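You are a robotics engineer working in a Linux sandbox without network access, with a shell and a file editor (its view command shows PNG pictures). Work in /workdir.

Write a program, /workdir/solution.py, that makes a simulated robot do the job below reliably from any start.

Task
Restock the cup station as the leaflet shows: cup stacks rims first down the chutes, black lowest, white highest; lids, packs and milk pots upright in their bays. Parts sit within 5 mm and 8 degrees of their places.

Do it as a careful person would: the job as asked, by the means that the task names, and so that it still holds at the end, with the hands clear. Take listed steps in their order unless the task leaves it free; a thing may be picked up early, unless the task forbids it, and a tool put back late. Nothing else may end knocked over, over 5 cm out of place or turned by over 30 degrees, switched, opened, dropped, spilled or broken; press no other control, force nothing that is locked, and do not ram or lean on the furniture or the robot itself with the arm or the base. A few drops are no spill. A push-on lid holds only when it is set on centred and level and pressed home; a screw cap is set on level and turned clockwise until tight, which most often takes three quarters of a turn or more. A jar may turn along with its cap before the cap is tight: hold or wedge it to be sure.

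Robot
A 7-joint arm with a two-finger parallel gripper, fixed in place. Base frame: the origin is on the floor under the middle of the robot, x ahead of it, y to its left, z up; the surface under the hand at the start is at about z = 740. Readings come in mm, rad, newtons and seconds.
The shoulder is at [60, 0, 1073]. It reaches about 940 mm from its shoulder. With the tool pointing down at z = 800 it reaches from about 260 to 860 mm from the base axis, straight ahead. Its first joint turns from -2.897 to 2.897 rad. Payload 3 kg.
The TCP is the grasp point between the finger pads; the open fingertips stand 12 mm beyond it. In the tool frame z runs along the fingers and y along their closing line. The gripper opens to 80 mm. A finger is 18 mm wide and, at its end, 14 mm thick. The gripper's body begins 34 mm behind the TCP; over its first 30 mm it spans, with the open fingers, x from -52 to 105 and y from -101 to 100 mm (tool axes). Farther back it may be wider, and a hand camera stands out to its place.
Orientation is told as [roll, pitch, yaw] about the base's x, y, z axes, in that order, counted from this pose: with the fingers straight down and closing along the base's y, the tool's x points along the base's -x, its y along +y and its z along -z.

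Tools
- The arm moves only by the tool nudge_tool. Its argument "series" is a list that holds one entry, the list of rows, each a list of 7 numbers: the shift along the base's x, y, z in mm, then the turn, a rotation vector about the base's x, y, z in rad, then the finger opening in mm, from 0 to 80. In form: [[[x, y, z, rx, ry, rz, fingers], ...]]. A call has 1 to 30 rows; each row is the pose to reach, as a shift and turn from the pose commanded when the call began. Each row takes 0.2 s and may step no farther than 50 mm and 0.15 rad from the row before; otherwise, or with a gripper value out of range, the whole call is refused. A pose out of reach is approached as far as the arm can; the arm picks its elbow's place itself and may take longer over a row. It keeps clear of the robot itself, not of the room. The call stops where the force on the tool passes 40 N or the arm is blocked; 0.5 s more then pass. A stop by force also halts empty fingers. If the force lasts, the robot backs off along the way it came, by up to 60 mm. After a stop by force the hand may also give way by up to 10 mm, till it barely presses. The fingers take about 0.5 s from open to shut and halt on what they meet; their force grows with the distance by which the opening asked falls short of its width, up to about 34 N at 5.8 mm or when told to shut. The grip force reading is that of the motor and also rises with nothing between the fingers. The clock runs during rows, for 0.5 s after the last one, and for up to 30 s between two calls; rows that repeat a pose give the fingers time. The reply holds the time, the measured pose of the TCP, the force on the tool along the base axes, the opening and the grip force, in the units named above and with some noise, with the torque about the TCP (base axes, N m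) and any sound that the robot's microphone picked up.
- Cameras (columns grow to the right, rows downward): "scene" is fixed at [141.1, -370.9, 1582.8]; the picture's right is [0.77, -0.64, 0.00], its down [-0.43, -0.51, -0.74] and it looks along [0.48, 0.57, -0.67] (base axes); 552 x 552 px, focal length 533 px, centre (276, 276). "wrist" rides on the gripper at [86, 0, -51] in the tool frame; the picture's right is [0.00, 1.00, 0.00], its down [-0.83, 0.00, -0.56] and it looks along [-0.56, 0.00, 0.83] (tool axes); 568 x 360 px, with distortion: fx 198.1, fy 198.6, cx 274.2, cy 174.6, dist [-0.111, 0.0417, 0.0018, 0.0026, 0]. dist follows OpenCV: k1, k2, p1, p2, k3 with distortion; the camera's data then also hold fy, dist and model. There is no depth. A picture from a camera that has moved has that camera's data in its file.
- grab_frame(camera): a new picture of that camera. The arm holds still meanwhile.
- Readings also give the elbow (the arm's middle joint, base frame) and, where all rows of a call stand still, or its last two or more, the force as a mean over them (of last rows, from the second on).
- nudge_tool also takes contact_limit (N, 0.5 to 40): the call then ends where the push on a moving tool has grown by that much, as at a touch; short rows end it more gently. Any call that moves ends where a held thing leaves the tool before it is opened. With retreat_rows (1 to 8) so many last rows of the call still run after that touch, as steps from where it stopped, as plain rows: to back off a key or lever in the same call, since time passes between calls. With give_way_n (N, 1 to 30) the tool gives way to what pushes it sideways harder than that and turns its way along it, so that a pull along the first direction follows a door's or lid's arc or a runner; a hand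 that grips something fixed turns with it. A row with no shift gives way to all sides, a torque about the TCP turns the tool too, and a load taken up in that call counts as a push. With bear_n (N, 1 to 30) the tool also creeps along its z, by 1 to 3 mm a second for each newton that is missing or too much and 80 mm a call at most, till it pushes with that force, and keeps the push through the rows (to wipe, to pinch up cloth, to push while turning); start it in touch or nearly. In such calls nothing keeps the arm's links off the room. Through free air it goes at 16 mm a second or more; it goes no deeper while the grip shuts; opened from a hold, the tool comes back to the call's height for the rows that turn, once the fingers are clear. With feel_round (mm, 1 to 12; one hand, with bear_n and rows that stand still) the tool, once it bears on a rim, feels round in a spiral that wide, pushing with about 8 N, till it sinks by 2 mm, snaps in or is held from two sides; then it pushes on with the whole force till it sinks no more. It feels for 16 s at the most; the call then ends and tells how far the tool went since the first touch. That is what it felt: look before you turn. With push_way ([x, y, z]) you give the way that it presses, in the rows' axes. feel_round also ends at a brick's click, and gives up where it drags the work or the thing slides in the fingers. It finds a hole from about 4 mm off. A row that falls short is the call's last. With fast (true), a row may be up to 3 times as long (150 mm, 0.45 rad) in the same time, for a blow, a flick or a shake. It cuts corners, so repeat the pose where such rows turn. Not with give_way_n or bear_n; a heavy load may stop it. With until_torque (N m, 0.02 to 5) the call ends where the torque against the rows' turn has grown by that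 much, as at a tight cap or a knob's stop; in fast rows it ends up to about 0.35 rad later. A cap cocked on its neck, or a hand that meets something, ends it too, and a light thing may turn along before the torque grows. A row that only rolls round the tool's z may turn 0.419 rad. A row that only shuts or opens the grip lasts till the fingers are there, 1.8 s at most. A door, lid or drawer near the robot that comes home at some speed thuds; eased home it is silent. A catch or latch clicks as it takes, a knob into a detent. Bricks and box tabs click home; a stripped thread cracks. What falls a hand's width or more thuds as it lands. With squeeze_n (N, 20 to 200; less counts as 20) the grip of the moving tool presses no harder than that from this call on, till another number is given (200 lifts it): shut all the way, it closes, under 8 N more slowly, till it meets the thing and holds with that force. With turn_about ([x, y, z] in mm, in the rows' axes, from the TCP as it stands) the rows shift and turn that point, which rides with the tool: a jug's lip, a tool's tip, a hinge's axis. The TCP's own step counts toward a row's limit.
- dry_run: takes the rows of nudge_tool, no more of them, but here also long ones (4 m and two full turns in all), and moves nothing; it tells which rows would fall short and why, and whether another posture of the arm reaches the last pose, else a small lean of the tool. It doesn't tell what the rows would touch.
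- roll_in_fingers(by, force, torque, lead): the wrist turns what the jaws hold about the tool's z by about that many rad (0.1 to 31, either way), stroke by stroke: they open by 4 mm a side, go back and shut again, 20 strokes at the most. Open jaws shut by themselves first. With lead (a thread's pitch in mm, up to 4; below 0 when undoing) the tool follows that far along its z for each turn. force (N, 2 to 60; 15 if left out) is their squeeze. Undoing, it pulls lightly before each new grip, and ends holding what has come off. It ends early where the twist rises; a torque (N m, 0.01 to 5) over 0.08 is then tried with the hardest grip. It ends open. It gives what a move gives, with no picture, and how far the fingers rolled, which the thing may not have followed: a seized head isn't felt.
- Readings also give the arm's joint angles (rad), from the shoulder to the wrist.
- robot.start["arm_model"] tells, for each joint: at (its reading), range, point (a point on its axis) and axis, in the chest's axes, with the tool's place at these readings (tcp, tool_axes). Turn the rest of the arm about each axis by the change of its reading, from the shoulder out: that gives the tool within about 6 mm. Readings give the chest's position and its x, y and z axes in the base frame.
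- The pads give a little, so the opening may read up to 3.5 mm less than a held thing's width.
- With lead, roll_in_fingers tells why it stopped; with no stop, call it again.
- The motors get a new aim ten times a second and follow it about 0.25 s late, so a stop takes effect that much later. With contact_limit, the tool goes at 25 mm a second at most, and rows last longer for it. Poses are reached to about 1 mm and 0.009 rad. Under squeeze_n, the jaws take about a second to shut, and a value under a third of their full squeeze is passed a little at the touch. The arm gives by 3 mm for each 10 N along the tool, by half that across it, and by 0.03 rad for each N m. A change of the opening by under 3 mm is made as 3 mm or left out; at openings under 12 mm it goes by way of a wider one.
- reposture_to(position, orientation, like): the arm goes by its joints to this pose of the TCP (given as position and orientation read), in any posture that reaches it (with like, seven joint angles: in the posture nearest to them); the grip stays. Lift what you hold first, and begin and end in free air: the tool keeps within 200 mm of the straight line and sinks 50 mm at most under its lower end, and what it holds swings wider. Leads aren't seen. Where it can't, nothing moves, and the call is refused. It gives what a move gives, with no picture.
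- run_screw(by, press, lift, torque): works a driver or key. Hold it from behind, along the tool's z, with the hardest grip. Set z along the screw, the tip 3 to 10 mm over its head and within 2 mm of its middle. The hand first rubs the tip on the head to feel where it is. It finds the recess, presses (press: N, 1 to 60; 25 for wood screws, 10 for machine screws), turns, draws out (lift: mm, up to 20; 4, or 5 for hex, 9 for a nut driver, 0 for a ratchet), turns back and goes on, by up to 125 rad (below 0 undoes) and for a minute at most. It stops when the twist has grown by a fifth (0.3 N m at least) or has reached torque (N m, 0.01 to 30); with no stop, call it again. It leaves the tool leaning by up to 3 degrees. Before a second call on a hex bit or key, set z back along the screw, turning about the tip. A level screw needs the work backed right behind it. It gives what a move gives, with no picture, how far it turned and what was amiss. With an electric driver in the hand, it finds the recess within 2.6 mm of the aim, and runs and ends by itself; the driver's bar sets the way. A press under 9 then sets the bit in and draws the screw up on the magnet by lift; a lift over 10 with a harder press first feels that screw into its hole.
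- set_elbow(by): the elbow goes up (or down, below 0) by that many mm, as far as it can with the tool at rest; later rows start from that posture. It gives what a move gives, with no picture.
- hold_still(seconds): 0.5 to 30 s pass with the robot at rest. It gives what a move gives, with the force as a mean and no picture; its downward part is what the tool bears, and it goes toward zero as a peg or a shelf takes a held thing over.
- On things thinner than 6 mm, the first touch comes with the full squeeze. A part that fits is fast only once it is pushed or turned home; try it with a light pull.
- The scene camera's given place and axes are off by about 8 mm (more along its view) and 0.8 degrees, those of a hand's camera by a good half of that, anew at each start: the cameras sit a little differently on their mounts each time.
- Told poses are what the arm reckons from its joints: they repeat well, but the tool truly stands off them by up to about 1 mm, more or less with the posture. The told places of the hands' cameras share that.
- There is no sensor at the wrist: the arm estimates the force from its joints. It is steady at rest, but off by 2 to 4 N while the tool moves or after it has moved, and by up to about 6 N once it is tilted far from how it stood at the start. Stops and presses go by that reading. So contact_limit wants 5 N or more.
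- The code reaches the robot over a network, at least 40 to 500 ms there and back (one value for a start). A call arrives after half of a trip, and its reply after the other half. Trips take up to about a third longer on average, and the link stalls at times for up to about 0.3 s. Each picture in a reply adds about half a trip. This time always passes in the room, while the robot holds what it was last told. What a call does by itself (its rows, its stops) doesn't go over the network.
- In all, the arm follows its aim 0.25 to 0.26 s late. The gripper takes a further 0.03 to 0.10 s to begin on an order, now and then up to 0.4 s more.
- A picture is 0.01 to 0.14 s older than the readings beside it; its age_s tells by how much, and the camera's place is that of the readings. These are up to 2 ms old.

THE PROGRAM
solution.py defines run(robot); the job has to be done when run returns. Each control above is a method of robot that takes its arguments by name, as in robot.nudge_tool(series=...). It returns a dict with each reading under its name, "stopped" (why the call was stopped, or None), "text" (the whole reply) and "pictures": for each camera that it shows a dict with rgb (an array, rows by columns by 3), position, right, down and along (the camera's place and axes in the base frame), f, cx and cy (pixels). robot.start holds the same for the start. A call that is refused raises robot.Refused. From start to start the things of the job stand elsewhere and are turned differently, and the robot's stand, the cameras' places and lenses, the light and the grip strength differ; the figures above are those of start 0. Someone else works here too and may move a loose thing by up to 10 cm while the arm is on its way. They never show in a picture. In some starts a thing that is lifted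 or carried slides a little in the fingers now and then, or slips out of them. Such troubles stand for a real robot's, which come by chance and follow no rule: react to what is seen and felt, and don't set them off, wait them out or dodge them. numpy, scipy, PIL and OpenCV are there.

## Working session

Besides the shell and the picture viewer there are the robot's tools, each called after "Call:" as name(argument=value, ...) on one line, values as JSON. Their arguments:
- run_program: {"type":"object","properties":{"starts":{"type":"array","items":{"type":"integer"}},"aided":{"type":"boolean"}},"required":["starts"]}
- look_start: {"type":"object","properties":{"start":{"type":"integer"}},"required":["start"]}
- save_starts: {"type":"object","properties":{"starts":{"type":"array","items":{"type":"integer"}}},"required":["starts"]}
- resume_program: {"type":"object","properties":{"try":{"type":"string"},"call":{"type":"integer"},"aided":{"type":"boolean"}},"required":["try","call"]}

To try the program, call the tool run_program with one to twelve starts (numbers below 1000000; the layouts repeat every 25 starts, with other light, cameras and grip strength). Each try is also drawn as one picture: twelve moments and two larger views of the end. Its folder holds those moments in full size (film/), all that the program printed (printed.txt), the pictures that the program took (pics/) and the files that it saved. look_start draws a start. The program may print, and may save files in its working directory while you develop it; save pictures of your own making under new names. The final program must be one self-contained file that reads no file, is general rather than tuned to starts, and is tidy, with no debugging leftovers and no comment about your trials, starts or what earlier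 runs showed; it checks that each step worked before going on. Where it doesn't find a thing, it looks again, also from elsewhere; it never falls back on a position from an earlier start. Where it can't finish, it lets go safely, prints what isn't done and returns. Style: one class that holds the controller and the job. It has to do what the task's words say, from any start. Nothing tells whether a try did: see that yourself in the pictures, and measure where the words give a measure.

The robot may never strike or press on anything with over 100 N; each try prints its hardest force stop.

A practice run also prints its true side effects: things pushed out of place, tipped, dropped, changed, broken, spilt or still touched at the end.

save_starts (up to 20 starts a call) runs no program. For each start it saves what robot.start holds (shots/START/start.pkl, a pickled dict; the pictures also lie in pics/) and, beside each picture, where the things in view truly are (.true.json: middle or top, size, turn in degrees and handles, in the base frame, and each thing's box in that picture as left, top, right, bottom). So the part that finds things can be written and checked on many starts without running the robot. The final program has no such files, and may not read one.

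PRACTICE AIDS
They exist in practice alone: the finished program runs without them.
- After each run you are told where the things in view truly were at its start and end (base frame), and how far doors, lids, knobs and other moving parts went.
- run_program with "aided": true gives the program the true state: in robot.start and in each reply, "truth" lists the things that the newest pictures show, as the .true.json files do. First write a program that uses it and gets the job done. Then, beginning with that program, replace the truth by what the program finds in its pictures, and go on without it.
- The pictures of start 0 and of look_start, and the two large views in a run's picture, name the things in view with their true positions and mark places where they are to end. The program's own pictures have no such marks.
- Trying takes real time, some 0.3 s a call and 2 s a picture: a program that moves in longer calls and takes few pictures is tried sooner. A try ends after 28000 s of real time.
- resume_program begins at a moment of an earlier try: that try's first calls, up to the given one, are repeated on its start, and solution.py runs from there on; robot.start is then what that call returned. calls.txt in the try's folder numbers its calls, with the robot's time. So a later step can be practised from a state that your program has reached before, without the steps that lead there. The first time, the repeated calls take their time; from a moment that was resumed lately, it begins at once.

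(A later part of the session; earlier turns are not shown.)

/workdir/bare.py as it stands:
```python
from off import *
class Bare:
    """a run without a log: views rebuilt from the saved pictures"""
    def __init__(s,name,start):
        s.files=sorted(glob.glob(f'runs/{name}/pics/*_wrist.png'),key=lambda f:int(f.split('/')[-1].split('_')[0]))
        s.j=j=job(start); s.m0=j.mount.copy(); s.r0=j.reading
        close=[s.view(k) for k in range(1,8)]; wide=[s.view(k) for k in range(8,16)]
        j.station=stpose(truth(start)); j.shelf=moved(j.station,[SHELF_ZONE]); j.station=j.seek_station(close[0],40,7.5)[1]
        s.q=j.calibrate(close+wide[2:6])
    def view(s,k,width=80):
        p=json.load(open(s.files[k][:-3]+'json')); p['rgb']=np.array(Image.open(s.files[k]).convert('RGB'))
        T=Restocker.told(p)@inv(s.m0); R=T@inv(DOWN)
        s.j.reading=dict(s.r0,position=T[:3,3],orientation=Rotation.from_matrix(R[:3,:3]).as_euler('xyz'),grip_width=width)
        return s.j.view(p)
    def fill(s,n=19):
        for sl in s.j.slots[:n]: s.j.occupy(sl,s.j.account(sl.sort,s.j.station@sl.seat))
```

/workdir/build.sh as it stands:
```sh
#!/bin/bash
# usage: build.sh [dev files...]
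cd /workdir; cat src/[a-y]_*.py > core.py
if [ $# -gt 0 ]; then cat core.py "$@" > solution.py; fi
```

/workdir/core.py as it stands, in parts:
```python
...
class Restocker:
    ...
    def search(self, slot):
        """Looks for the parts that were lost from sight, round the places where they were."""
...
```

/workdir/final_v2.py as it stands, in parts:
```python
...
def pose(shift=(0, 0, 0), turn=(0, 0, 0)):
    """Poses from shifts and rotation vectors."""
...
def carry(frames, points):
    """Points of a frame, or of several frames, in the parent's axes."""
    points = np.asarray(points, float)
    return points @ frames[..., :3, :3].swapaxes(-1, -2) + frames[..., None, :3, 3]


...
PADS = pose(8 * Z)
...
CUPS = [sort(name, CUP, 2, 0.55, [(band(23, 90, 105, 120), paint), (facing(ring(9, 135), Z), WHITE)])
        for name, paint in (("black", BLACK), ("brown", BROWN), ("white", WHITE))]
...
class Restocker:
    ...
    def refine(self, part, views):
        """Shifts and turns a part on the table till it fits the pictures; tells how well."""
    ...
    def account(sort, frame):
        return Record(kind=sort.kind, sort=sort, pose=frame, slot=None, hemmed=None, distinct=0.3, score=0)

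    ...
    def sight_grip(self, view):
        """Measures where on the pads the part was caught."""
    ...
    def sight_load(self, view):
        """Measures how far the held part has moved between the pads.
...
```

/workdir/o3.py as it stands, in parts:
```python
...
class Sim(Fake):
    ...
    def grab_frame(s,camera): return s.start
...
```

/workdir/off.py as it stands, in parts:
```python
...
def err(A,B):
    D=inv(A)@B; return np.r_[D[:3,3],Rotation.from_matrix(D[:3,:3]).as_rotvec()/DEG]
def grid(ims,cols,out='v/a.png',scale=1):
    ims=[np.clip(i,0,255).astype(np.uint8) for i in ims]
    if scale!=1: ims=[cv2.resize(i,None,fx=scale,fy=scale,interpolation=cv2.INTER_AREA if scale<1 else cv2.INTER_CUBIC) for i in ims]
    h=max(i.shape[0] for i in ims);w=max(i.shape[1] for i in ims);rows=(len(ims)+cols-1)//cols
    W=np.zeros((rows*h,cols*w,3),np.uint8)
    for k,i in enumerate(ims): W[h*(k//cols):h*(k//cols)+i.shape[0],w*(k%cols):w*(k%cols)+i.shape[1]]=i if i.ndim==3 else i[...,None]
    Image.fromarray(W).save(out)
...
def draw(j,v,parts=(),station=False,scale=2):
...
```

View /workdir/v/a.png

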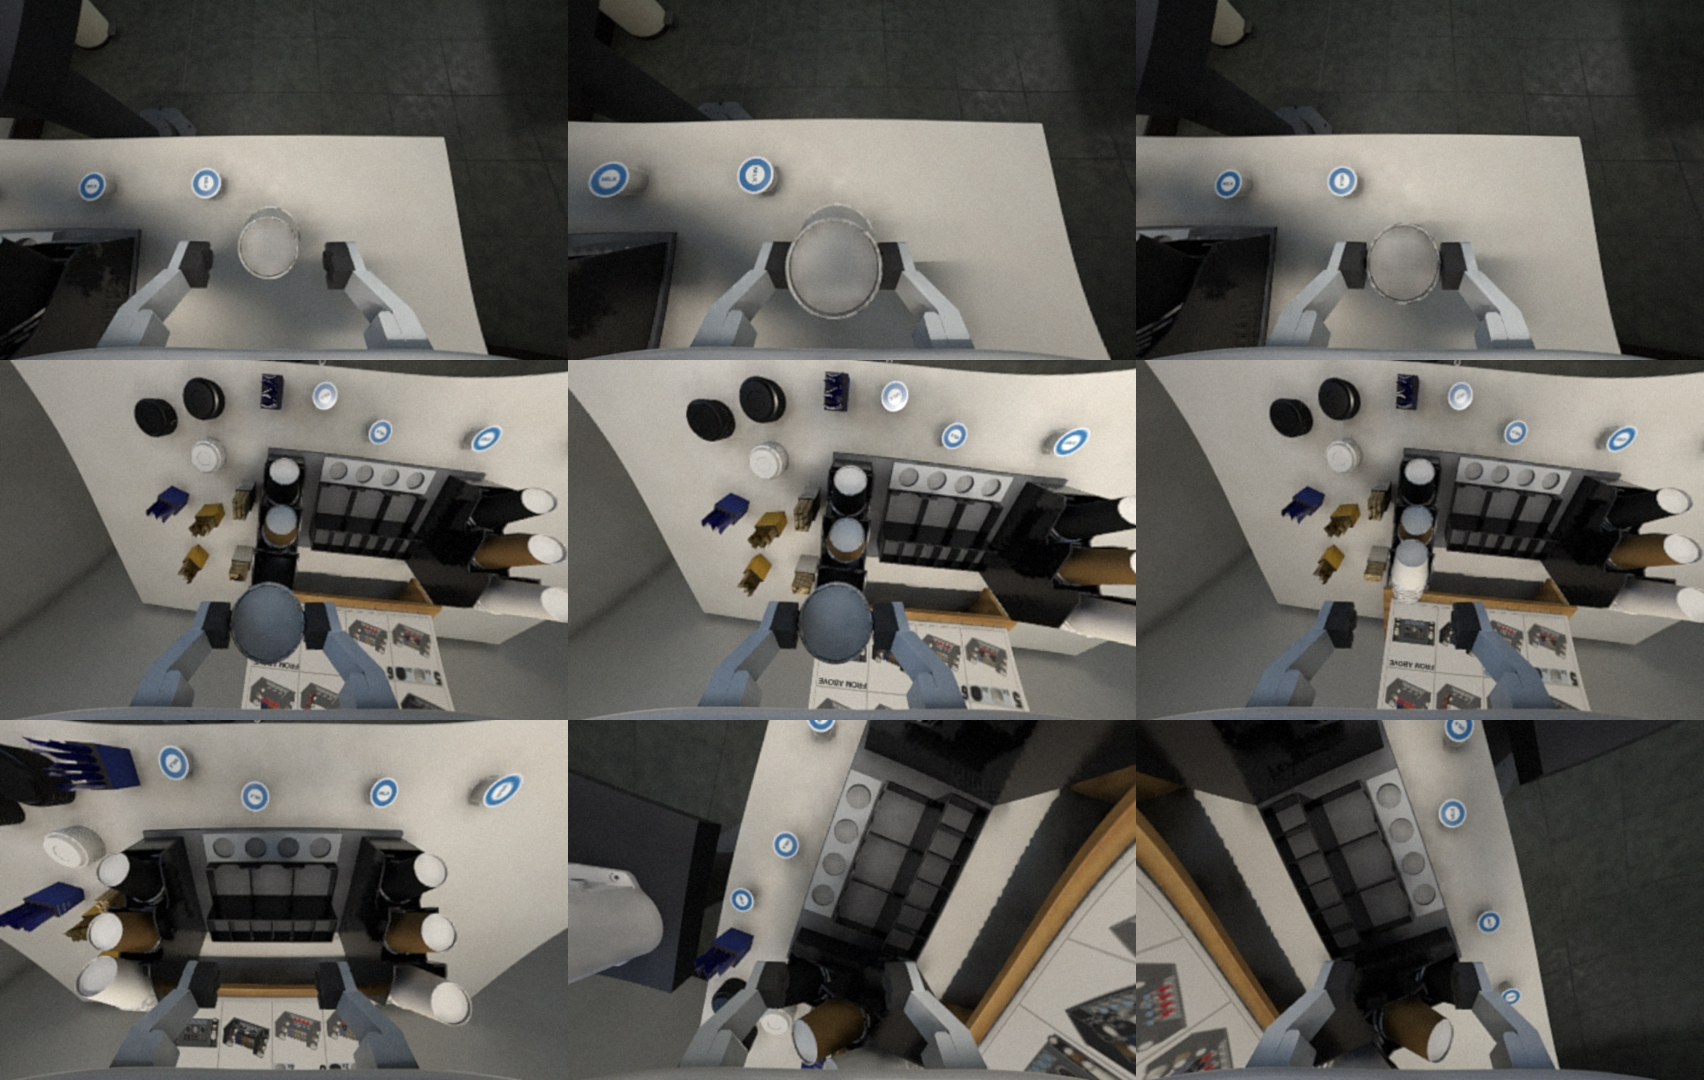

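```bash
cd /workdir; ./build.sh devbase.py; cat devbase.py; cat dev5.py; cat callof.py; tail -5 cases.txt; cat src/j_job.py | sed -n 1,30p; sed -n 175,200p src/i_hand.py; sed -n 70,160p src/j_job.py
```

```text
import pickle, time, sys, traceback
np.set_printoptions(precision=1,suppress=True,linewidth=200)
def err(A,B):
    D=inv(A)@B; return np.r_[D[:3,3],Rotation.from_matrix(D[:3,:3]).as_rotvec()/DEG]
class Logged(Restocker):
    def __init__(s,robot):
        s.log=[]; s.notes=[]; s.t0=time.time(); super().__init__(robot)
    def note(s,*a):
        s.notes.append(f'[{len(s.log)}] '+' '.join(str(round(float(x),2) if isinstance(x,(float,np.floating)) else x) for x in a))
    CAP=3600
    def advance(s,slot):
        if time.time()-s.t0>s.CAP: raise RuntimeError('time cap')
        super().advance(slot)
    def at(s,p): return carry(inv(s.station),[p[:3,3]])[0].round()
    def state(s):
        return dict(mount=s.mount,station=s.station,home=s.home,shelf=s.shelf,lost=[(p.sort.name,p.pose) for p in s.lost],parts=[(p.sort.name,p.pose,[k for k,q in enumerate(s.slots) if q is p.slot],p.hold if p is s.held else None) for p in s.parts])
    def look(s):
        if s.held: s.held.pose=s.tool()@s.held.hold
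        r=s.robot.grab_frame(camera="wrist"); p=r['pictures']['wrist']; v=s.view(p); v.truth=r.get('truth'); v.n=len(s.log)
        f=sys._getframe(1); names=[]
        while f and len(names)<4: names.append(f.f_code.co_name); f=f.f_back
        s.log.append(dict(tag=' '.join(names),picture={k:x for k,x in p.items() if k!='rgb'},reading={k:x for k,x in s.reading.items() if k not in('pictures','truth')},truth=r.get('truth'),state=s.state()))
        return v
    def sight_load(s,view,*a,**k):
        q=super().sight_load(view,*a,**k); p=s.held
        s.note('  load',q,err(PADS,p.hold@inv(p.nominal)@PADS),s.reading['grip_width']); return q
    def fit_station(s,views):
        f,q=super().fit_station(views); s.note('  stat',q,err(s.station,f)[[0,1,2,5]]); return f,q
    def calibrate(s,views):
        q=super().calibrate(views); s.note('CALIBRATE',q); return q
    def presence(s,part,view):
        q=super().presence(part,view)
        if q<0.4: s.note('  faint',part.sort.name,s.at(part.pose),q)
        return q
    def heed(s,r):
        if r['stopped']: s.note('  STOP',r['stopped'][:70],r['wrist_force'],s.at(pose(r['position'])))
        super().heed(r)
    def swing(s,q,stride=1.0):
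        if stride<1: s.note('  REFUSED',s.joints(),q)
        super().swing(q,stride)
        if np.abs(s.joints()-q).max()>0.35: s.note('  posture off',s.joints(),q)
    def grip(s,o):
        w=super().grip(o)
        if o==0: s.note('  width',w)
        return w
    def take(s,plan):
        part=plan.part; part.nominal=plan.hold; g=inv(plan.hold)@PADS@inv(DOWN); a=Rotation.from_matrix(g[:3,:3]).as_euler('ZYX',degrees=True)
        s.note('TAKE' if s.errand else 'RESCUE',part.sort.name,s.at(part.pose),'room',plan.room,'level',g[2,3],'skew/lean/roll',a,'q',plan.joints)
        return super().take(plan)
    def put(s,slot,plan):
        s.note('PUT',[k for k,q in enumerate(s.slots) if q is slot],'room',plan.room,'q',plan.joints); return super().put(slot,plan)
    def set_down(s):
        p=s.held; s.note('SET DOWN'); super().set_down(); s.note('  at',s.at(p.pose))
    def drag(s,plan):
        s.note('DRAG',plan.part.sort.name,s.at(plan.part.pose),'room',plan.room,'way',plan.way@s.station[:3,:3]); super().drag(plan); s.note('  dragged',s.reading['wrist_force'],s.reading['text'][:0])
    def press(s,goal,force=7):
        a=s.tool(); r=super().press(goal,force)
        if s.held and 2.4<norm((goal-a)[:3,3])<2.6: s.note('  tuck',(s.tool()-a)[:3,3]@s.station[:3,:3],np.array(s.reading['wrist_force'])@s.station[:3,:3],bool(s.reading['stopped']))
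        return r
    def seated(s,part,views):
        q=super().seated(part,views)
        if not q: s.note('  unseen',len(views),part.sort.name,s.at(part.pose),s.seek(views,s.outline(part),part.pose,part.pose@NEARBY)[0],s.colour_share(part,part.pose,*max(part.sort.patches,key=lambda p:p[0][0,2]),views))
        return q
    def slide_station(s,goal):
        s.note('SLIDE',err(s.home,goal)); super().slide_station(goal); s.note('  slid',s.reading['wrist_force'])
    def find_parts(s,views):
        old=list(s.parts); super().find_parts(views); s.found(old)
    def find_on_station(s,sorts):
        old=list(s.parts); s.note('HUNT',[x.name for x in sorts]); v=super().find_on_station(sorts); s.found(old); return v
    def found(s,old):
        s.note('FOUND',len(s.parts),[(p.sort.name,s.at(p.pose).tolist(),round(float(p.score),2),round(float(p.pose[2,2]),1)) for p in s.parts if not any(p is o for o in old)] if old else min([p.score for p in s.parts]+[9]))
    def report(s,t):
        s.note('SETBACK',t); print(f'[{len(s.log)}]',str(t)[:70],end='; ')
    def save(s):
        pickle.dump(dict(start={k:x for k,x in s.robot.start.items() if k!='pictures'},log=s.log,end=s.state()),open('log.pkl','wb'))
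        open('notes.txt','w').write('\n'.join(s.notes)+'\n')
Job=Logged
def run(robot):
    j=Job(robot)
    try: j.restock()
    except Exception as e: j.note('ERR',traceback.format_exc()); print('ERR',repr(e))
    j.save(); print('filled',sum(bool(x.part) for x in j.slots),round(time.time()-j.t0),j.reading['clock'])
import glob
from PIL import Image
CASES=eval(open('/workdir/cases.txt').read())
class Proxy:
    def __init__(s,robot,start): s.r=robot; s.start=start
    def __getattr__(s,n): return getattr(s.r,n)
class Resumer(Logged):
    """goes on from a logged state and fills the next few places"""
    CAP=1500
    def __init__(s,robot):
        now=robot.start; logs=[(pickle.load(open(f'/workdir/runs/{n}/log.pkl','rb')),n,k,count) for n,k,count in CASES]
        d,n,k,s.count=min(logs,key=lambda c:norm(np.array(c[0]['log'][c[2]]['picture']['position'])-now['pictures']['wrist']['position'])); del logs
        log=d['log']; super().__init__(Proxy(robot,dict(d['start'],pictures=dict(wrist=log[0]['picture'])))); st=log[k]['state']; print(n,k)
        s.mount,s.station,s.home,s.shelf=st['mount'],st['station'],st['home'],st['shelf']
        files=sorted(glob.glob(f'/workdir/runs/{n}/pics/*_wrist.png'),key=lambda f:int(f.split('/')[-1].split('_')[0]))[-len(log):]
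        for i in range(7):
            if 'scan' not in log[i]['tag']:
                s.reading=log[i]['reading']; s.empty_views.append(s.view(dict(log[i]['picture'],rgb=np.array(Image.open(files[i]).convert('RGB')))))
        s.reading=log[k]['reading']; s.opening=s.reading['grip_width']; by={x.name:x for x in SORTS}
        for name,p,sl,h in st['parts']:
            q=s.account(by[name],p); s.parts.append(q)
            if sl: q.slot=s.slots[sl[0]]; q.slot.part=q
        s.lost=[s.account(by[name],p) for name,p in st['lost']]
    def restock(s):
        for slot in [q for q in s.slots if not q.part][:s.count]:
            s.fill(slot)
            if not slot.part: print('UNFILLED'); break
        s.free_hand()
    def report(s,t): s.note('SETBACK',t)
Job=Resumer
import sys
for n,k,_ in eval(open('cases.txt').read()):
    c=[l.split()[0] for l in open(f'runs/{n}/calls.txt') if 'grab_frame' in l]; print(n,c[k])
[('031_start241',151,1)]

    # ----- the job -----

    def scan_table(self, turn=0):
        """Pictures of the whole table, from the robot's side or turned from that by some degrees."""
        views = []
        for spot in TABLE_SPOTS:
            x, y, _ = (carry(self.station, [spot])[0] - self.shoulder) @ self.station[:3, :3]
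            views += self.look_at(spot, 350, np.arctan2(y, x) / DEG - 90 + turn, 10)
        return views

    def survey(self):
        """Finds the station, the shelf and the parts."""
        pictures, mount = self.robot.start["pictures"], self.mount
        views = [self.view(pictures["wrist"])]
        for least in (0.45, 0.4, 0.35):
            self.guess_station(views + [self.view(pictures["scene"], on_hand=False)])
            self.shelf = moved(self.station, [SHELF_ZONE])
            close = [view for shot in STATION_SHOTS for view in self.look_at(*shot)]
            wide = self.scan_table()
            if len(close) > 2:
                self.station = self.seek_station(close[0], 40, 7.5)[1]
                if self.calibrate(close + wide[2:6]) > least:
                    self.home, self.empty_views = self.station, close
                    self.find_shelf(close[5:6] + wide[:1] + wide[4:5] + wide[-2:])
                    return self.find_parts(close + wide)
            self.mount, views = mount, close[:1] + wide[1:7]
            pictures = self.robot.grab_frame(camera="scene")["pictures"]
        raise Setback("the station is not found")

        tuck = self.station[:3, 1] * (2.5 if part.kind is LID else 0)
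        self.lower(plan, lambda view: self.sight_station(view) @ goal, 6, tuck)
        self.occupy(slot, part)
        self.withdraw()
        if not self.confirm(part):
            self.forget(part)
            raise Setback(f"the {part.sort.name} is not seen in its place")

    def set_down(self):
        """Sets the held part on a free patch of the table, feeling for the table."""
        part, plan = self.held, self.plan_set_down(self.held)
        if not plan:
            raise Setback(f"there is no room to set the {part.sort.name} down")

        def target(view):
            self.review(view)
            return pose(-1.5 * Z) @ plan.frame

        try:
            self.lower(plan, target, 6 + SAG * part.kind.height)
        except Setback:
            part.vague |= bool(self.reading["stopped"])
            raise
        self.forget(part)

    def slide_station(self, goal):
        """
        hemmed, movable = self.hemmed_in(), slot is self.steps[2][0]
        plan = self.plan_clearing(hemmed)
        if plan and plan.room < 4 and slot.sort.kind is CUP:
            plan = None
        if hemmed and movable and not plan:
            goal, blockers = self.plan_slide(hemmed[0])
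            if goal is not None and not blockers and apart(goal, self.station) > 15:
                self.slide_station(goal)
                return True
            plan = self.plan_clearing(blockers)
            hemmed[0].hemmed = bool(plan)
            if not plan:
                return True
        if plan:
            self.take(plan)
        elif movable and apart(self.home, self.station) > 15:
            self.slide_station(self.home)
        else:
            return False
        return True

    def fetch(self, slot):
        """Takes up a part for a place, or moves one that has to be moved first."""
        if not self.loose(slot.sort):
            self.setbacks = PATIENCE
            raise Setback(f"a {slot.sort.name} is not to be found")
        self.errand = self.plan_transfer(slot, self.loose(slot.sort))
        if self.errand:
            return self.take(self.errand.pick)
        parts = self.hindrances(slot)
        fallen = [part for part in parts if part.pose[2, 2] < 0.9]
        for roll in (0, 12, 22):
            if plan := (self.plan_clearing(parts, roll=roll)
                        or self.plan_clearing(fallen, leans=LAYING_LEANS, roll=roll)):
                return self.take(plan)
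            if plan := next(filter(None, map(self.plan_drag, parts)), None):
                return self.drag(plan)
        self.setbacks += PATIENCE // 3
        for part in parts:
            self.forget(part)
        raise Setback(f"there is no way to bring a {slot.sort.name} to its place")

    def deliver(self, slot):
        """Puts the held part in a place if it belongs there and can be got in; else sets it down.

        All but a cup stack have to be held as planned, and must not have slid.
        """
        part, plan, handling = self.held, None, HANDLING[self.held.kind.name]
        firm = part.kind is CUP or self.errand and apart(part.grip, part.caught) < handling.play
        if part.sort is slot.sort and part.tries < len(handling.probes) and firm and not part.vague:
            if self.errand and self.setbacks < 2 and apart(self.errand.release.hold, part.hold) < 6:
                plan = self.errand.release
            else:
                plan = self.plan_release(part, slot, part.hold)
        if plan:
            self.put(slot, plan)
        else:
            self.set_down()

    def advance(self, slot):
        """Does the next thing toward filling a place."""
        self.withdraw()
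        if self.unsure:
            self.locate_station()
        elif self.lost:
            self.search(slot)
        elif self.held:
            self.deliver(slot)
        elif self.wanted() and self.scans < len(SCAN_TURNS):
            self.scans += 1
            self.find_parts(self.close_ups + self.scan_table(SCAN_TURNS[self.scans - 1]))
        else:
            self.errand = None
            if not self.clear_station() and not self.make_room(slot):
                self.fetch(slot)

    def fill(self, slot):
        """Fills a place, unless setbacks pile up."""
        self.setbacks, self.checks, self.bumps = 0, 0, []
        for _ in range(4 * PATIENCE):
            if slot.part or self.setbacks > PATIENCE:
                break
            try:
                self.advance(slot)
            except Setback as setback:
                self.setbacks += 1
                self.report(setback)

    def free_hand(self):
        """Sets down what is still held, and takes the open hand clear of everything."""
```

Call:
run_program(starts=[414,418], aided=false)

```text
start 414: the program ran to its end; ended at 1548 s after 919 calls; force stops 0; side effects: none; picture: runs/040_start414/film.png
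truly, at the start (base frame, mm): cup station middle [474.0, 250.0, 837.0], turned -90.0 degrees; black espresso cup stack middle [560.0, 537.0, 808.0], turned -87.0 degrees; brown espresso cup stack middle [684.0, 672.0, 808.0], turned -56.0 degrees; white espresso cup stack middle [360.0, 640.0, 808.0], turned -56.0 degrees; black espresso cup stack middle [645.0, 536.0, 808.0], turned 171.0 degrees; brown espresso cup stack middle [423.0, 521.0, 808.0], turned -88.0 degrees; white espresso cup stack middle [479.0, 618.0, 808.0], turned -103.0 degrees; black espresso lid stack middle [323.0, -165.0, 763.0], turned -165.0 degrees; white espresso lid stack middle [383.0, -71.0, 763.0], turned -95.0 degrees; black espresso lid stack middle [291.0, -72.0, 763.0], turned -74.0 degrees; stirrer pack middle [619.0, -4.0, 789.0], turned -180.0 degrees; stirrer pack middle [452.0, 5.0, 789.0], turned 91.0 degrees; sugar pack middle [642.0, -128.0, 789.0], turned -54.0 degrees; sugar pack middle [508.0, -76.0, 789.0], turned 10.0 degrees; coffee pack middle [276.0, 44.0, 789.0], turned -90.0 degrees; coffee pack middle [480.0, -157.0, 789.0], turned 157.0 degrees
truly, at the end (base frame, mm): cup station middle [474.0, 250.0, 837.0], turned -90.0 degrees; black espresso cup stack middle [417.0, 422.0, 821.0], turned 172.0 degrees; brown espresso cup stack middle [464.0, 78.0, 868.0], turned 131.0 degrees; white espresso cup stack middle [511.0, 76.0, 916.0], turned -66.0 degrees; black espresso cup stack middle [417.0, 76.0, 821.0], turned 87.0 degrees; brown espresso cup stack middle [464.0, 422.0, 868.0], turned 169.0 degrees; white espresso cup stack middle [512.0, 424.0, 915.0], turned -74.0 degrees; black espresso lid stack middle [454.0, 321.0, 771.0], turned 101.0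 degrees; white espresso lid stack middle [455.0, 250.0, 771.0], turned 115.0 degrees; black espresso lid stack middle [454.0, 180.0, 771.0], turned 49.0 degrees; stirrer pack middle [512.0, 336.0, 841.0], turned 90.0 degrees; stirrer pack middle [513.0, 301.0, 841.0], turned 90.0 degrees; sugar pack middle [512.0, 266.0, 841.0], turned -90.0 degrees; sugar pack middle [512.0, 232.0, 841.0], turned 90.0 degrees; coffee pack middle [512.0, 197.0, 841.0], turned -90.0 degrees; coffee pack middle [512.0, 164.0, 841.0], turned -90.0 degrees
[42] the station is not quite where it was; [74] the stirrer pack met something on its way down; [136] the white lid stack has slid in the fingers; [161] the milk pot slipped out of the fingers; [173] the milk pot is not in the fingers; [180] the milk pot slipped out of the fingers; [190] the arm refuses a move: it found no way there; nothing moved; [201] the station is restocked; filled 19 960 1547.7

start 418: the program ran to its end; ended at 1108 s after 754 calls; force stops 0; side effects: none; picture: runs/040_start418/film.png
truly, at the start (base frame, mm): cup station middle [473.0, 151.0, 837.0], turned -91.0 degrees; black espresso cup stack middle [498.0, 421.0, 808.0], turned -89.0 degrees; brown espresso cup stack middle [599.0, 558.0, 808.0], turned -108.0 degrees; white espresso cup stack middle [319.0, 511.0, 808.0], turned 54.0 degrees; black espresso cup stack middle [708.0, 437.0, 808.0], turned 143.0 degrees; brown espresso cup stack middle [407.0, 419.0, 808.0], turned -112.0 degrees; white espresso cup stack middle [511.0, 533.0, 808.0], turned -110.0 degrees; black espresso lid stack middle [417.0, -273.0, 763.0], turned -54.0 degrees; white espresso lid stack middle [445.0, -118.0, 763.0], turned -78.0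 degrees; black espresso lid stack middle [350.0, -147.0, 763.0], turned -114.0 degrees; stirrer pack middle [307.0, -256.0, 789.0], turned -145.0 degrees; stirrer pack middle [646.0, -256.0, 789.0], turned 55.0 degrees; sugar pack middle [734.0, -234.0, 789.0], turned -76.0 degrees; sugar pack middle [631.0, 154.0, 789.0], turned -7.0 degrees; coffee pack middle [736.0, -122.0, 789.0], turned 77.0 degrees; coffee pack middle [549.0, -246.0, 789.0], turned -43.0 degrees
truly, at the end (base frame, mm): cup station middle [473.0, 151.0, 837.0], turned -91.0 degrees; black espresso cup stack middle [418.0, 325.0, 821.0], turned -156.0 degrees; brown espresso cup stack middle [461.0, -24.0, 868.0], turned 107.0 degrees; white espresso cup stack middle [508.0, -26.0, 915.0], turned -16.0 degrees; black espresso cup stack middle [414.0, -23.0, 820.0], turned -14.0 degrees; brown espresso cup stack middle [465.0, 325.0, 868.0], turned 151.0 degrees; white espresso cup stack middle [512.0, 324.0, 916.0], turned -76.0 degrees; black espresso lid stack middle [455.0, 223.0, 771.0], turned -35.0 degrees; white espresso lid stack middle [454.0, 151.0, 771.0], turned -152.0 degrees; black espresso lid stack middle [453.0, 80.0, 771.0], turned 78.0 degrees; stirrer pack middle [512.0, 202.0, 841.0], turned -91.0 degrees; stirrer pack middle [511.0, 237.0, 841.0], turned 90.0 degrees; sugar pack middle [511.0, 168.0, 841.0], turned -91.0 degrees; sugar pack middle [510.0, 134.0, 841.0], turned 89.0 degrees; coffee pack middle [511.0, 99.0, 841.0], turned -91.0 degrees; coffee pack middle [509.0, 65.0, 841.0], turned 89.0 degrees
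[98] the sugar pack met something on its way down; [160] the station is restocked; filled 19 684 1107.7
```

```bash
cd /workdir; cat > solution.py <<'E'
import pickle
def run(robot):
    s=robot.start
    print({k:s[k] for k in ('clock','position','orientation','grip_width','joint angles')})
    r=robot.grab_frame(camera='wrist')
    print([t for t in r.get('truth',[]) if 'white espresso cup' in t['name'] or 'station' in t['name']])
    pickle.dump(r,open('r.pkl','wb'))
E
grep -n "def view" -A22 src/c_cam.py; grep -n "def plan_release" -A45 src/h_plan.py; grep -n "def sight_station" -A25 src/f_station.py
```

```text
46:    def view(self, picture, on_hand=True):
47-        """A picture with its camera and a mask of what the hand leaves free."""
48-        rgb = np.asarray(picture["rgb"])
49-        view = Record(rgb=rgb, told=self.told(picture), on_hand=on_hand, tool=self.tool(),
50-                      focus=np.array([picture["f"], picture.get("fy", picture["f"])]),
51-                      centre=np.array([picture["cx"], picture["cy"]]),
52-                      lens=picture.get("dist", [0] * 5), tones=None,
53-                      joints=self.joints(), free=np.ones(rgb.shape[:2], np.uint8))
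54-        view.smooth = blur(np.float32(rgb), 0.9)
55-        slopes = np.stack(np.gradient(view.smooth, axis=(1, 0)), -1)
56-        view.slopes, view.grain = np.float16(slopes), max(1.5, 2 * float(np.median(norm(slopes, axis=(2, 3)))))
57-        if on_hand:
58-            palm = block((-18, 21), (-101, 101), (-46, -35))
59-            view.free = self.beside(view, moved(view.tool, self.fingers(self.reading["grip_width"]) + [palm]))
60-        view.free = cv2.erode(view.free, np.ones((9, 9) if on_hand else (3, 3)), borderValue=0)
61-        return view
62-
63-    def beside(self, view, solids):
64-        """A mask of the free pixels on which none of some solids falls."""
65-        mask = view.free.copy()
66-        for s in solids:
67-            cv2.fillConvexPoly(mask, cv2.convexHull(self.project(view, skin([s], 25)).astype(np.int32)), 0)
68-        return mask
103:    def plan_release(self, part, slot, hold):
104-        """How to put a part that is held in some way into its place."""
105-        handling = HANDLING[part.kind.name]
106-        seat, turns = self.station @ slot.seat, spin(Z, handling.turns)
107-        frames = np.concatenate([seat @ release @ turns for _, release in handling.releases])
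108-        costs = np.repeat([cost for cost, _ in handling.releases], len(turns)).astype(float)
109-        camera = (frames @ inv(hold))[:, :3, 0]
110-        if part.kind is CUP:
111-            costs += 2 * (1 + camera @ seat[:3, 1])
112-        elif part.kind is PACK:
113-            costs += 1 + camera @ seat[:3, 0] * np.sign(slot.seat[0, 3])
114-        return self.approach(part, frames, hold, costs, part.kind.width + RELEASE_GAP,
115-                             seat[:3, 2] * (handling.depth + 12), np.zeros(7))
116-
117-    def plan_transfer(self, slot, parts):
118-        """Of some parts, the one that best goes to a place, with the ways to do it; or None."""
119-        best = None
120-        for cost, hold in self.holds(slot.sort.kind):
121-            if best and best.merit > 3 * AMPLE_ROOM - cost - 5:
122-                continue
123-            release = self.plan_release(parts[0], slot, hold)
124-            for part in parts:
125-                if release and (not best or AMPLE_ROOM + 2 * release.merit - cost > best.merit + 1):
126-                    pick = self.plan_pick(part, hold, release.joints)
127-                    merit = pick and pick.merit + 2 * release.merit - cost
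128-                    if pick and (not best or merit > best.merit):
129-                        best = Record(slot=slot, pick=pick, release=release, merit=merit)
130-        return best
131-
132-    @staticmethod
133-    def spans(kind, holds, backs):
134-        """How wide the fingers have to be to get round a part, if they come against some vectors of the tool."""
135-        points, least = carry(holds, kind.points), 0
136-        for share in np.linspace(0, 1, 6):
137-            x, y, z = np.moveaxis(points - share * backs[:, None], -1, 0)
138-            reach = (np.abs(y) - np.interp(z, (-24, -7), (8, 0))) * (np.abs(x) < 11) * (z < 13)
139-            least = np.maximum(least, 2 * reach.max(1))
140-        return least
141-
142-    def plan_rescue(self, part, leans=STANDING_LEANS, roll=0, gap=PICK_GAP):
143-        """Any way to take a part off the table, be it askew, that lets it be set down better; or None."""
144-        kind, standing = part.kind, leans is STANDING_LEANS
145-        levels = HANDLING[kind.name].rescue_levels[not standing]
146-        grips = np.array(list(product(levels, leans, range(0, 360, 10), {roll, -roll})), float)
147-        palms = carry(self.grasp(*grips.T), PALM_POINTS[::4])
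148-        grips = grips[(clearance(palms, kind.solids, 5) > 3) & ((palms[..., 2].min(1) > 8) | (not standing))]
92:    def sight_station(self, view):
93-        """The station's pose by one picture, which has to bear out the one believed unless that was just checked."""
94-        frame, quality = self.fit_station([view])
95-        if quality > 0.25 and apart(frame, self.station) < 8:
96-            return frame
97-        if self.checks > 1:
98-            return self.station
99-        self.unsure = True
100-        raise Setback("the station is not quite where it was")
101-
102-    def front_views(self):
103-        """Pictures of the station from its right, its left and its front."""
104-        return [view for shot in STATION_SHOTS[2::-1] for view in self.look_at(*shot)]
105-
106-    def locate_station(self):
107-        """Looks where the station stands now."""
108-        views = self.front_views()
109-        for span in (15, 100) if views else []:
110-            before = self.station
111-            self.shift_station(self.seek_station(views[-1], span, 7.5)[1])
112-            frame, quality = self.fit_station(views)
113-            self.shift_station(frame if quality > 0.3 else before)
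114-            if quality > 0.3:
115-                self.unsure, self.checks = False, self.checks + 1
116-                return
117-        raise Setback("the station cannot be made out")
```

Call:
resume_program(try="039_start414", call=231, aided=true)

```text
start 414: the program ran to its end; ended at 434 s after 1 calls; force stops 0; side effects: rs cups a2 is still touched; picture: runs/041_start414/film.png
truly, at the start (base frame, mm): cup station middle [474.0, 250.0, 837.0], turned -90.0 degrees; black espresso cup stack middle [560.0, 537.0, 808.0], turned -87.0 degrees; brown espresso cup stack middle [684.0, 672.0, 808.0], turned -56.0 degrees; white espresso cup stack middle [360.0, 640.0, 808.0], turned -56.0 degrees; black espresso cup stack middle [645.0, 536.0, 808.0], turned 171.0 degrees; brown espresso cup stack middle [423.0, 521.0, 808.0], turned -88.0 degrees; white espresso cup stack middle [479.0, 618.0, 808.0], turned -103.0 degrees; black espresso lid stack middle [323.0, -165.0, 763.0], turned -165.0 degrees; white espresso lid stack middle [383.0, -71.0, 763.0], turned -95.0 degrees; black espresso lid stack middle [291.0, -72.0, 763.0], turned -74.0 degrees; stirrer pack middle [619.0, -4.0, 789.0], turned -180.0 degrees; stirrer pack middle [452.0, 5.0, 789.0], turned 91.0 degrees; sugar pack middle [642.0, -128.0, 789.0], turned -54.0 degrees; sugar pack middle [508.0, -76.0, 789.0], turned 10.0 degrees; coffee pack middle [276.0, 44.0, 789.0], turned -90.0 degrees; coffee pack middle [480.0, -157.0, 789.0], turned 157.0 degrees
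truly, at the end (base frame, mm): cup station middle [474.0, 250.0, 837.0], turned -90.0 degrees; black espresso cup stack middle [417.0, 423.0, 821.0], turned 174.0 degrees; brown espresso cup stack middle [464.0, 78.0, 868.0], turned 104.0 degrees; white espresso cup stack middle [438.0, 76.0, 1007.0], turned -64.0 degrees; black espresso cup stack middle [417.0, 75.0, 820.0], turned 82.0 degrees; brown espresso cup stack middle [464.0, 422.0, 868.0], turned 170.0 degrees; white espresso cup stack middle [512.0, 423.0, 916.0], turned -73.0 degrees; black espresso lid stack middle [323.0, -165.0, 763.0], turned -165.0 degrees; white espresso lid stack middle [383.0, -71.0, 763.0], turned -95.0 degrees; black espresso lid stack middle [291.0, -72.0, 763.0], turned -74.0 degrees; stirrer pack middle [619.0, -4.0, 789.0], turned -180.0 degrees; stirrer pack middle [452.0, 5.0, 789.0], turned 91.0 degrees; sugar pack middle [642.0, -128.0, 789.0], turned -54.0 degrees; sugar pack middle [508.0, -76.0, 789.0], turned 10.0 degrees; coffee pack middle [276.0, 44.0, 789.0], turned -90.0 degrees; coffee pack middle [480.0, -157.0, 789.0], turned 157.0 degrees
{'clock': 433.4, 'position': [382.3, 75.6, 1050.5], 'orientation': [-0.07, 0.011, 0.075], 'grip_width': 38.4, 'joint angles': [0.257, -0.658, 0.007, 2.737, -0.07, 1.087, 0.22]}
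[{'name': 'cup station', 'centre': [474.0, 250.0, 837.0], 'size': [420.0, 222.0, 194.0], 'yaw': -90.0, 'tilt': 0, 'foot_top_z': [740.0, 934.0]}, {'name': 'white espresso cup stack', 'centre': [438.0, 76.0, 1007.0], 'size': [56.0, 56.0, 136.0], 'yaw': -64.0, 'tilt': 55, 'foot_top_z': [936.0, 1078.0]}, {'name': 'white espresso cup stack', 'centre': [512.0, 423.0, 916.0], 'size': [56.0, 56.0, 136.0], 'yaw': -73.0, 'tilt': 45, 'foot_top_z': [842.0, 989.0]}]
```

Call:
save_starts(starts=[414,418])

```text
shots/414: start.pkl, pics/000_scene.true.json, pics/000_wrist.true.json
shots/418: start.pkl, pics/000_scene.true.json, pics/000_wrist.true.json
```

```bash
cd /workdir; cp final_v2.py solution.py; cat > c1.py <<'E'
from bare import *
B=Bare('039_start414',414); j=B.j; print('cal',B.q); B.fill(5)
v53,v54,v55,v56=B.view(53,41.9),B.view(54,38.4),B.view(55,38.4),B.view(56,38.4)
v52=B.view(52,60)
p=j.account(CUPS[2],pose((360,640,740))); j.parts.append(p); print(j.refine(p,[v52]),p.pose[:3,3])
j.held=p; p.hold=inv(v53.tool)@p.pose; p.gap=41.9; p.jolted=False; p.vague=False
j.reading=dict(j.reading,grip_width=41.9); print('grip',j.sight_grip(v53)); h0=p.hold.copy()
print('level',(inv(h0)@PADS)[:3,3], 'axis in tool',h0[:3,2])
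ims=[draw(j,v53,[p])]
for jol in (False,True):
    p.hold=p.grip=h0; p.gap=41.9
    j.reading=dict(j.reading,grip_width=38.4)
    for n,v in enumerate((v54,v55,v56)):
        p.jolted=jol and n==0
        q=j.sight_load(v); print(jol,n,round(q,2),err(PADS,p.hold@inv(h0)@PADS),'tilt',np.degrees(np.arccos(p.pose[2,2])).round(1),carry(p.pose,[Z*68])[0])
        if n!=1: ims.append(draw(j,v,[p]))
grid([i[330:720,380:700] for i in ims],5)
E
python c1.py; awk '$2>1150 && $2<2140' runs/039_start414/calls.txt | awk '{if($4!=p){if(p)printf "%s x%d @%s; ",substr(p,1,4),c,t; c=0}; p=$4; c++; t=int($2)}' | cut -c1-3500
```

```text
cal 0.8597025959102527
0.5877072150221245 [360.73 639.68 740.  ]
grip 0.5558397403664442
level [  1.34   0.69 109.13] axis in tool [ 0.71  0.01 -0.71]
False 0 0.36 [-18.53   0.11  12.55  -0.     0.09   0.  ] tilt 0.6 [364.93 639.57 836.67]
False 1 0.25 [-18.59   0.2   12.61  -0.     0.07  -0.  ] tilt 45.0 [ 429.01   74.45 1032.84]
False 2 0.38 [-18.42   0.54  12.55  -0.     0.32  -0.  ] tilt 44.3 [428.42  75.25 999.07]
True 0 0.44 [ -8.12   0.2    3.78  -0.   -17.01   0.  ] tilt 17.1 [375.9  639.74 851.67]
True 1 0.23 [ -8.1    0.15   3.75  -0.   -17.08   0.  ] tilt 62.1 [ 426.09   75.59 1051.28]
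True 2 0.37 [ -8.05   0.47   3.67  -0.   -17.3   -0.  ] tilt 61.9 [ 425.97   76.31 1017.82]
repo x5 @1167; grab x1 @1167; nudg x1 @1170; grab x1 @1170; nudg x8 @1183; grab x1 @1183; nudg x1 @1185; repo x1 @1187; grab x1 @1187; nudg x4 @1193; grab x1 @1193; nudg x6 @1204; grab x1 @1204; nudg x2 @1207; grab x1 @1207; repo x4 @1219; grab x1 @1219; nudg x1 @1224; grab x1 @1225; nudg x8 @1237; grab x1 @1238; nudg x1 @1240; repo x1 @1244; grab x1 @1244; nudg x4 @1250; grab x1 @1250; nudg x6 @1260; grab x1 @1261; nudg x2 @1264; grab x1 @1264; repo x4 @1278; grab x1 @1278; nudg x1 @1284; grab x1 @1284; nudg x9 @1298; grab x1 @1299; repo x2 @1303; grab x1 @1303; repo x1 @1305; grab x1 @1305; nudg x1 @1308; repo x2 @1312; grab x1 @1312; nudg x4 @1318; grab x1 @1319; nudg x6 @1329; grab x1 @1329; nudg x2 @1332; grab x1 @1332; repo x3 @1339; grab x1 @1340; nudg x1 @1345; grab x1 @1345; nudg x1 @1348; repo x3 @1357; grab x1 @1357; nudg x1 @1359; grab x1 @1359; nudg x8 @1372; repo x1 @1374; grab x1 @1375; repo x1 @1378; grab x1 @1378; repo x1 @1382; grab x1 @1383; repo x2 @1417; grab x1 @1418; repo x1 @1420; grab x1 @1420; repo x2 @1424; grab x1 @1425; repo x2 @1428; grab x1 @1429; repo x2 @1433; grab x1 @1434; repo x2 @1438; grab x1 @1438; repo x1 @1440; grab x1 @1440; repo x1 @1443; grab x1 @1443; repo x2 @1479; grab x1 @1479; repo x1 @1482; grab x1 @1482; repo x1 @1486; grab x1 @1486; repo x2 @1490; grab x1 @1490; repo x2 @1494; grab x1 @1495; repo x2 @1498; grab x1 @1499; repo x1 @1500; grab x1 @1501; repo x1 @1503; grab x1 @1503; nudg x1 @1535; repo x1 @1538; grab x1 @1539; nudg x4 @1544; grab x1 @1545; nudg x6 @1555; grab x1 @1555; nudg x2 @1558; grab x1 @1559; repo x3 @1569; grab x1 @1570; repo x4 @1581; grab x1 @1581; nudg x1 @1583; grab x1 @1583; nudg x8 @1596; repo x1 @1599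; grab x1 @1599; repo x1 @1602; grab x1 @1602; repo x1 @1606; grab x1 @1607; repo x2 @1642; grab x1 @1642; repo x1 @1644; grab x1 @1644; repo x2 @1649; grab x1 @1649; repo x2 @1653; grab x1 @1653; repo x2 @1657; grab x1 @1657; repo x2 @1662; grab x1 @1662; repo x1 @1664; grab x1 @1665; repo x1 @1667; grab x1 @1668; repo x2 @1702; grab x1 @1703; repo x1 @1704; grab x1 @1705; repo x2 @1709; grab x1 @1709; repo x2 @1713; grab x1 @1714; repo x2 @1718; grab x1 @1718; repo x2 @1722; grab x1 @1722; repo x1 @1724; grab x1 @1724; repo x1 @1727; grab x1 @1727; nudg x1 @1759; repo x1 @1762; grab x1 @1763; repo x1 @1766; grab x1 @1766; repo x1 @1769; grab x1 @1770; repo x1 @1774; grab x1 @1774; repo x2 @1810; grab x1 @1810; repo x1 @1812; grab x1 @1812; repo x2 @1816; grab x1 @1817; repo x2 @1821; grab x1 @1821; repo x2 @1826; grab x1 @1826; repo x2 @1831; grab x1 @1831; repo x1 @1833; grab x1 @1833; repo x1 @1836; grab x1 @1836; nudg x1 @1868; repo x1 @1870; grab x1 @1870; nudg x4 @1876; grab x1 @1876; nudg x6 @1886; grab x1 @1886; nudg x2 @1889; grab x1 @1890; repo x1 @1892; grab x1 @1892; nudg x1 @1893; grab x1 @1894; nudg x8 @1907; repo x1 @1910; grab x1 @1910; repo x1 @1913; grab x1 @1913; repo x1 @1918; grab x1 @1918; nudg x1 @1922; repo x1 @1925; grab x1 @1926; nudg x3 @1930; grab x1 @1931; nudg x6 @1941; grab x1 @1941; nudg x2 @1944; grab x1 @1944; repo x4 @1953; grab x1 @1954; nudg x1 @1959; grab x1 @1959; nudg x9 @1973; grab x1 @1974; repo x2 @1978; grab x1 @1979; nudg x1 @1981; repo x1 @1984; nudg x1 @1986; repo x1 @1988; nudg x1 @1990; repo x1 @1992; grab x1 @1992; nudg x4 @1998; grab x1 @1998; nudg x6 @2008; grab x1 @2008; nudg x2 @2012; grab x1 @2012; repo x4 @2025; grab x1 @2026; nudg x1 @2031; grab x1 @2031; nudg x9 @2044; grab x1 @2045; repo x1 @2047; grab 
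```

View /workdir/v/a.png

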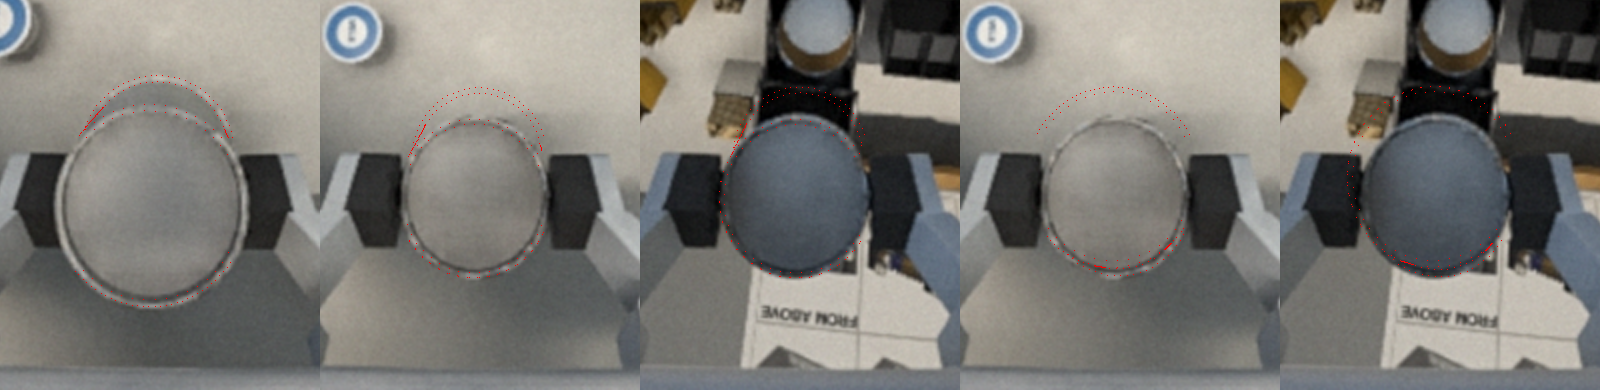

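```bash
cd /workdir; python - <<'E'
import glob,re,numpy as np
tot=0
for f in sorted(glob.glob('runs/0[234]*/notes.txt')):
    run=f.split('/')[1]
    if run[:3] not in ('029','030','031','035','038','040'): continue
    L=open(f).read().splitlines(); cur=None; eps=[]
    for l in L:
        if re.search(r'\] (TAKE|RESCUE)',l):
            cur=dict(head=l,lines=[]); eps.append(cur)
        elif cur: cur['lines'].append(l)
    for e in eps:
        if 'cup stack' not in e['head'] or 'TAKE' not in e['head']: continue
        tot+=1
        loads=[re.search(r'load ([-\d.]+) \[(.*)\] ([\d.]+)',l) for l in e['lines']]; loads=[(float(m[1]),np.array(m[2].split(),float),float(m[3])) for m in loads if m]
        w=[float(l.split()[-1]) for l in e['lines'] if 'width' in l]
        if loads and w and max(w[0]-x[2] for x in loads)>0.7:
            print(run[:3],run[9:],e['head'].split()[0],e['head'].split()[2],re.search(r'level (\S+) skew/lean/roll (\[.*?\])',e['head']).groups(),w[0],[(q,round(float(np.hypot(d[0],d[2]))),round(d[4]),g) for q,d,g in loads][:5],[l.split('SETBACK')[1][:45] for l in e['lines'] if 'SETBACK' in l][:2])
print(tot)
E
```

```text
029 212 [36] black ('110.0', '[ 0. 45.  0.]') 43.5 [(0.69, 0, 0, 43.5), (0.68, 0, 0, 42.7), (0.7, 2, 0, 42.7)] []
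029 212 [43] brown ('110.0', '[ 0. 30.  0.]') 43.5 [(0.57, 1, -1, 43.5), (0.33, 0, 0, 41.9), (0.35, 1, 0, 41.9)] []
029 215 [43] black ('110.0', '[ 0. 30.  0.]') 43.5 [(0.67, 1, 0, 43.5), (0.69, 4, -1, 42.4), (0.71, 4, -1, 42.4)] []
029 216 [47] brown ('110.0', '[ 0. 30.  0.]') 43.3 [(0.62, 1, 0, 43.3), (0.49, 1, 0, 42.0), (0.52, 1, 0, 42.0)] []
030 222 [15] black ('110.0', '[ 0. 30.  0.]') 43.2 [(0.57, 0, 0, 43.2), (0.67, 4, -1, 42.1), (0.74, 4, -1, 42.1)] []
030 222 [36] black ('122.0', '[ 0. 75.  0.]') 41.1 [(0.63, 3, 1, 41.1), (0.86, 7, 0, 39.8), (0.82, 6, 0, 39.8)] []
030 222 [56] white ('110.0', '[ 0. 30.  0.]') 43.4 [(0.67, 2, 0, 43.4), (0.53, 5, -1, 42.1), (0.73, 4, -2, 42.1)] []
030 223 [15] black ('110.0', '[ 0. 30.  0.]') 43.1 [(0.51, 1, -1, 43.1), (0.55, 5, -1, 42.0), (0.57, 5, -1, 42.0)] []
030 223 [50] white ('110.0', '[ 0. 30.  0.]') 42.9 [(0.5, 1, 0, 42.9), (0.56, 7, 0, 41.4), (0.54, 7, 1, 41.4)] []
030 224 [15] black ('110.0', '[ 0. 45.  0.]') 43.3 [(0.86, 0, -1, 43.3), (0.76, 0, 0, 43.3), (0.59, 4, 0, 42.1)] []
030 224 [22] brown ('110.0', '[ 0. 30.  0.]') 42.9 [(0.69, 1, 0, 42.9), (0.67, 1, 0, 42.9), (0.51, 8, 0, 41.7), (0.49, 8, -1, 41.7), (0.45, 8, -1, 41.7)] [' the brown cup stack met something on its way']
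030 224 [45] black ('110.0', '[ 0. 30.  0.]') 42.5 [(0.7, 3, 0, 42.5), (0.31, 3, 1, 40.6), (0.68, 10, -1, 40.6), (0.66, 10, -1, 40.6), (0.67, 10, -1, 40.6)] [' the black cup stack has slid in the fingers']
030 226 [15] black ('110.0', '[ 0. 30.  0.]') 42.5 [(0.73, 1, -1, 42.5), (0.72, 7, -1, 41.2), (0.71, 7, -1, 41.2)] []
030 226 [50] white ('110.0', '[ 0. 30.  0.]') 43.1 [(0.57, 1, -1, 43.1), (0.59, 4, 0, 42.2), (0.61, 4, 0, 42.2)] []
030 230 [50] white ('110.0', '[ 0. 30.  0.]') 43.2 [(0.39, 1, 0, 43.2), (0.64, 4, 0, 42.1), (0.67, 4, 0, 42.1)] []
031 232 [43] brown ('122.0', '[ 0. 45.  0.]') 40.9 [(0.51, 1, 0, 40.9), (0.54, 8, 0, 39.6), (0.58, 8, 0, 39.6)] []
031 233 [54] white ('110.0', '[ 0. 15.  0.]') 43.2 [(0.55, 0, -1, 43.2), (0.56, 4, 0, 42.4), (0.58, 4, 0, 42.4)] []
031 235 [36] black ('122.0', '[ 0. 60.  0.]') 41.5 [(0.88, 0, 0, 41.5), (0.64, 0, 1, 40.8), (0.65, 0, 1, 40.8)] []
031 235 [50] white ('110.0', '[ 0. 30.  0.]') 43.2 [(0.71, 2, 0, 43.2), (0.46, 11, -1, 40.8), (0.72, 8, -3, 40.8), (0.73, 8, -3, 40.8)] [' the white cup stack has slid in the fingers']
031 236 [50] white ('110.0', '[ 0. 15.  0.]') 43.2 [(0.6, 2, 0, 43.2), (0.67, 4, 0, 42.1), (0.64, 5, 0, 42.1)] []
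031 241 [51] black ('110.0', '[ 0. 30.  0.]') 43.3 [(0.35, 25, 0, 39.0), (0.48, 29, -1, 37.8), (0.47, 29, -1, 37.8)] []
035 241 [22] brown ('110.0', '[ 0. 30.  0.]') 42.1 [(0.59, 0, 0, 41.7), (0.76, 3, 0, 41.3), (0.73, 3, 0, 41.3)] []
035 245 [43] brown ('122.0', '[ 0. 45.  0.]') 40.6 [(0.8, 2, 0, 40.6), (0.64, 8, -1, 39.2), (0.73, 8, -1, 39.2)] []
038 303 [36] black ('122.0', '[ 0. 15.  0.]') 40.4 [(0.72, 0, 0, 40.4), (0.53, 5, 0, 39.2), (0.49, 5, 0, 39.2)] [' the arm refuses a move: it found no way ther', ' the arm refuses a move: it found no way ther']
038 310 [33] white ('110.0', '[ 0. 15.  0.]') 42.3 [(0.63, 1, 0, 42.3), (0.52, 6, -1, 41.2), (0.53, 6, -1, 41.2)] []
038 310 [40] black ('122.0', '[ 0. 60.  0.]') 41.4 [(0.86, 1, 0, 41.4), (0.81, 5, 1, 40.3), (0.77, 5, 1, 40.3)] []
038 318 [29] white ('110.0', '[ 0. 15.  0.]') 42.8 [(0.56, 7, -1, 41.4), (0.68, 7, -1, 41.2), (0.54, 7, -1, 41.2)] []
038 318 [50] white ('110.0', '[ 0. 30.  0.]') 43.0 [(0.66, 0, 0, 43.0), (0.55, 9, -1, 41.2), (0.53, 9, -1, 41.2), (0.61, 9, -1, 41.2)] [' the white cup stack has slid in the fingers']
040 418 [29] white ('110.0', '[ 0. 15.  0.]') 43.2 [(0.58, 2, 0, 43.2), (0.67, 2, -1, 42.5), (0.64, 2, -1, 42.5)] []
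315
```

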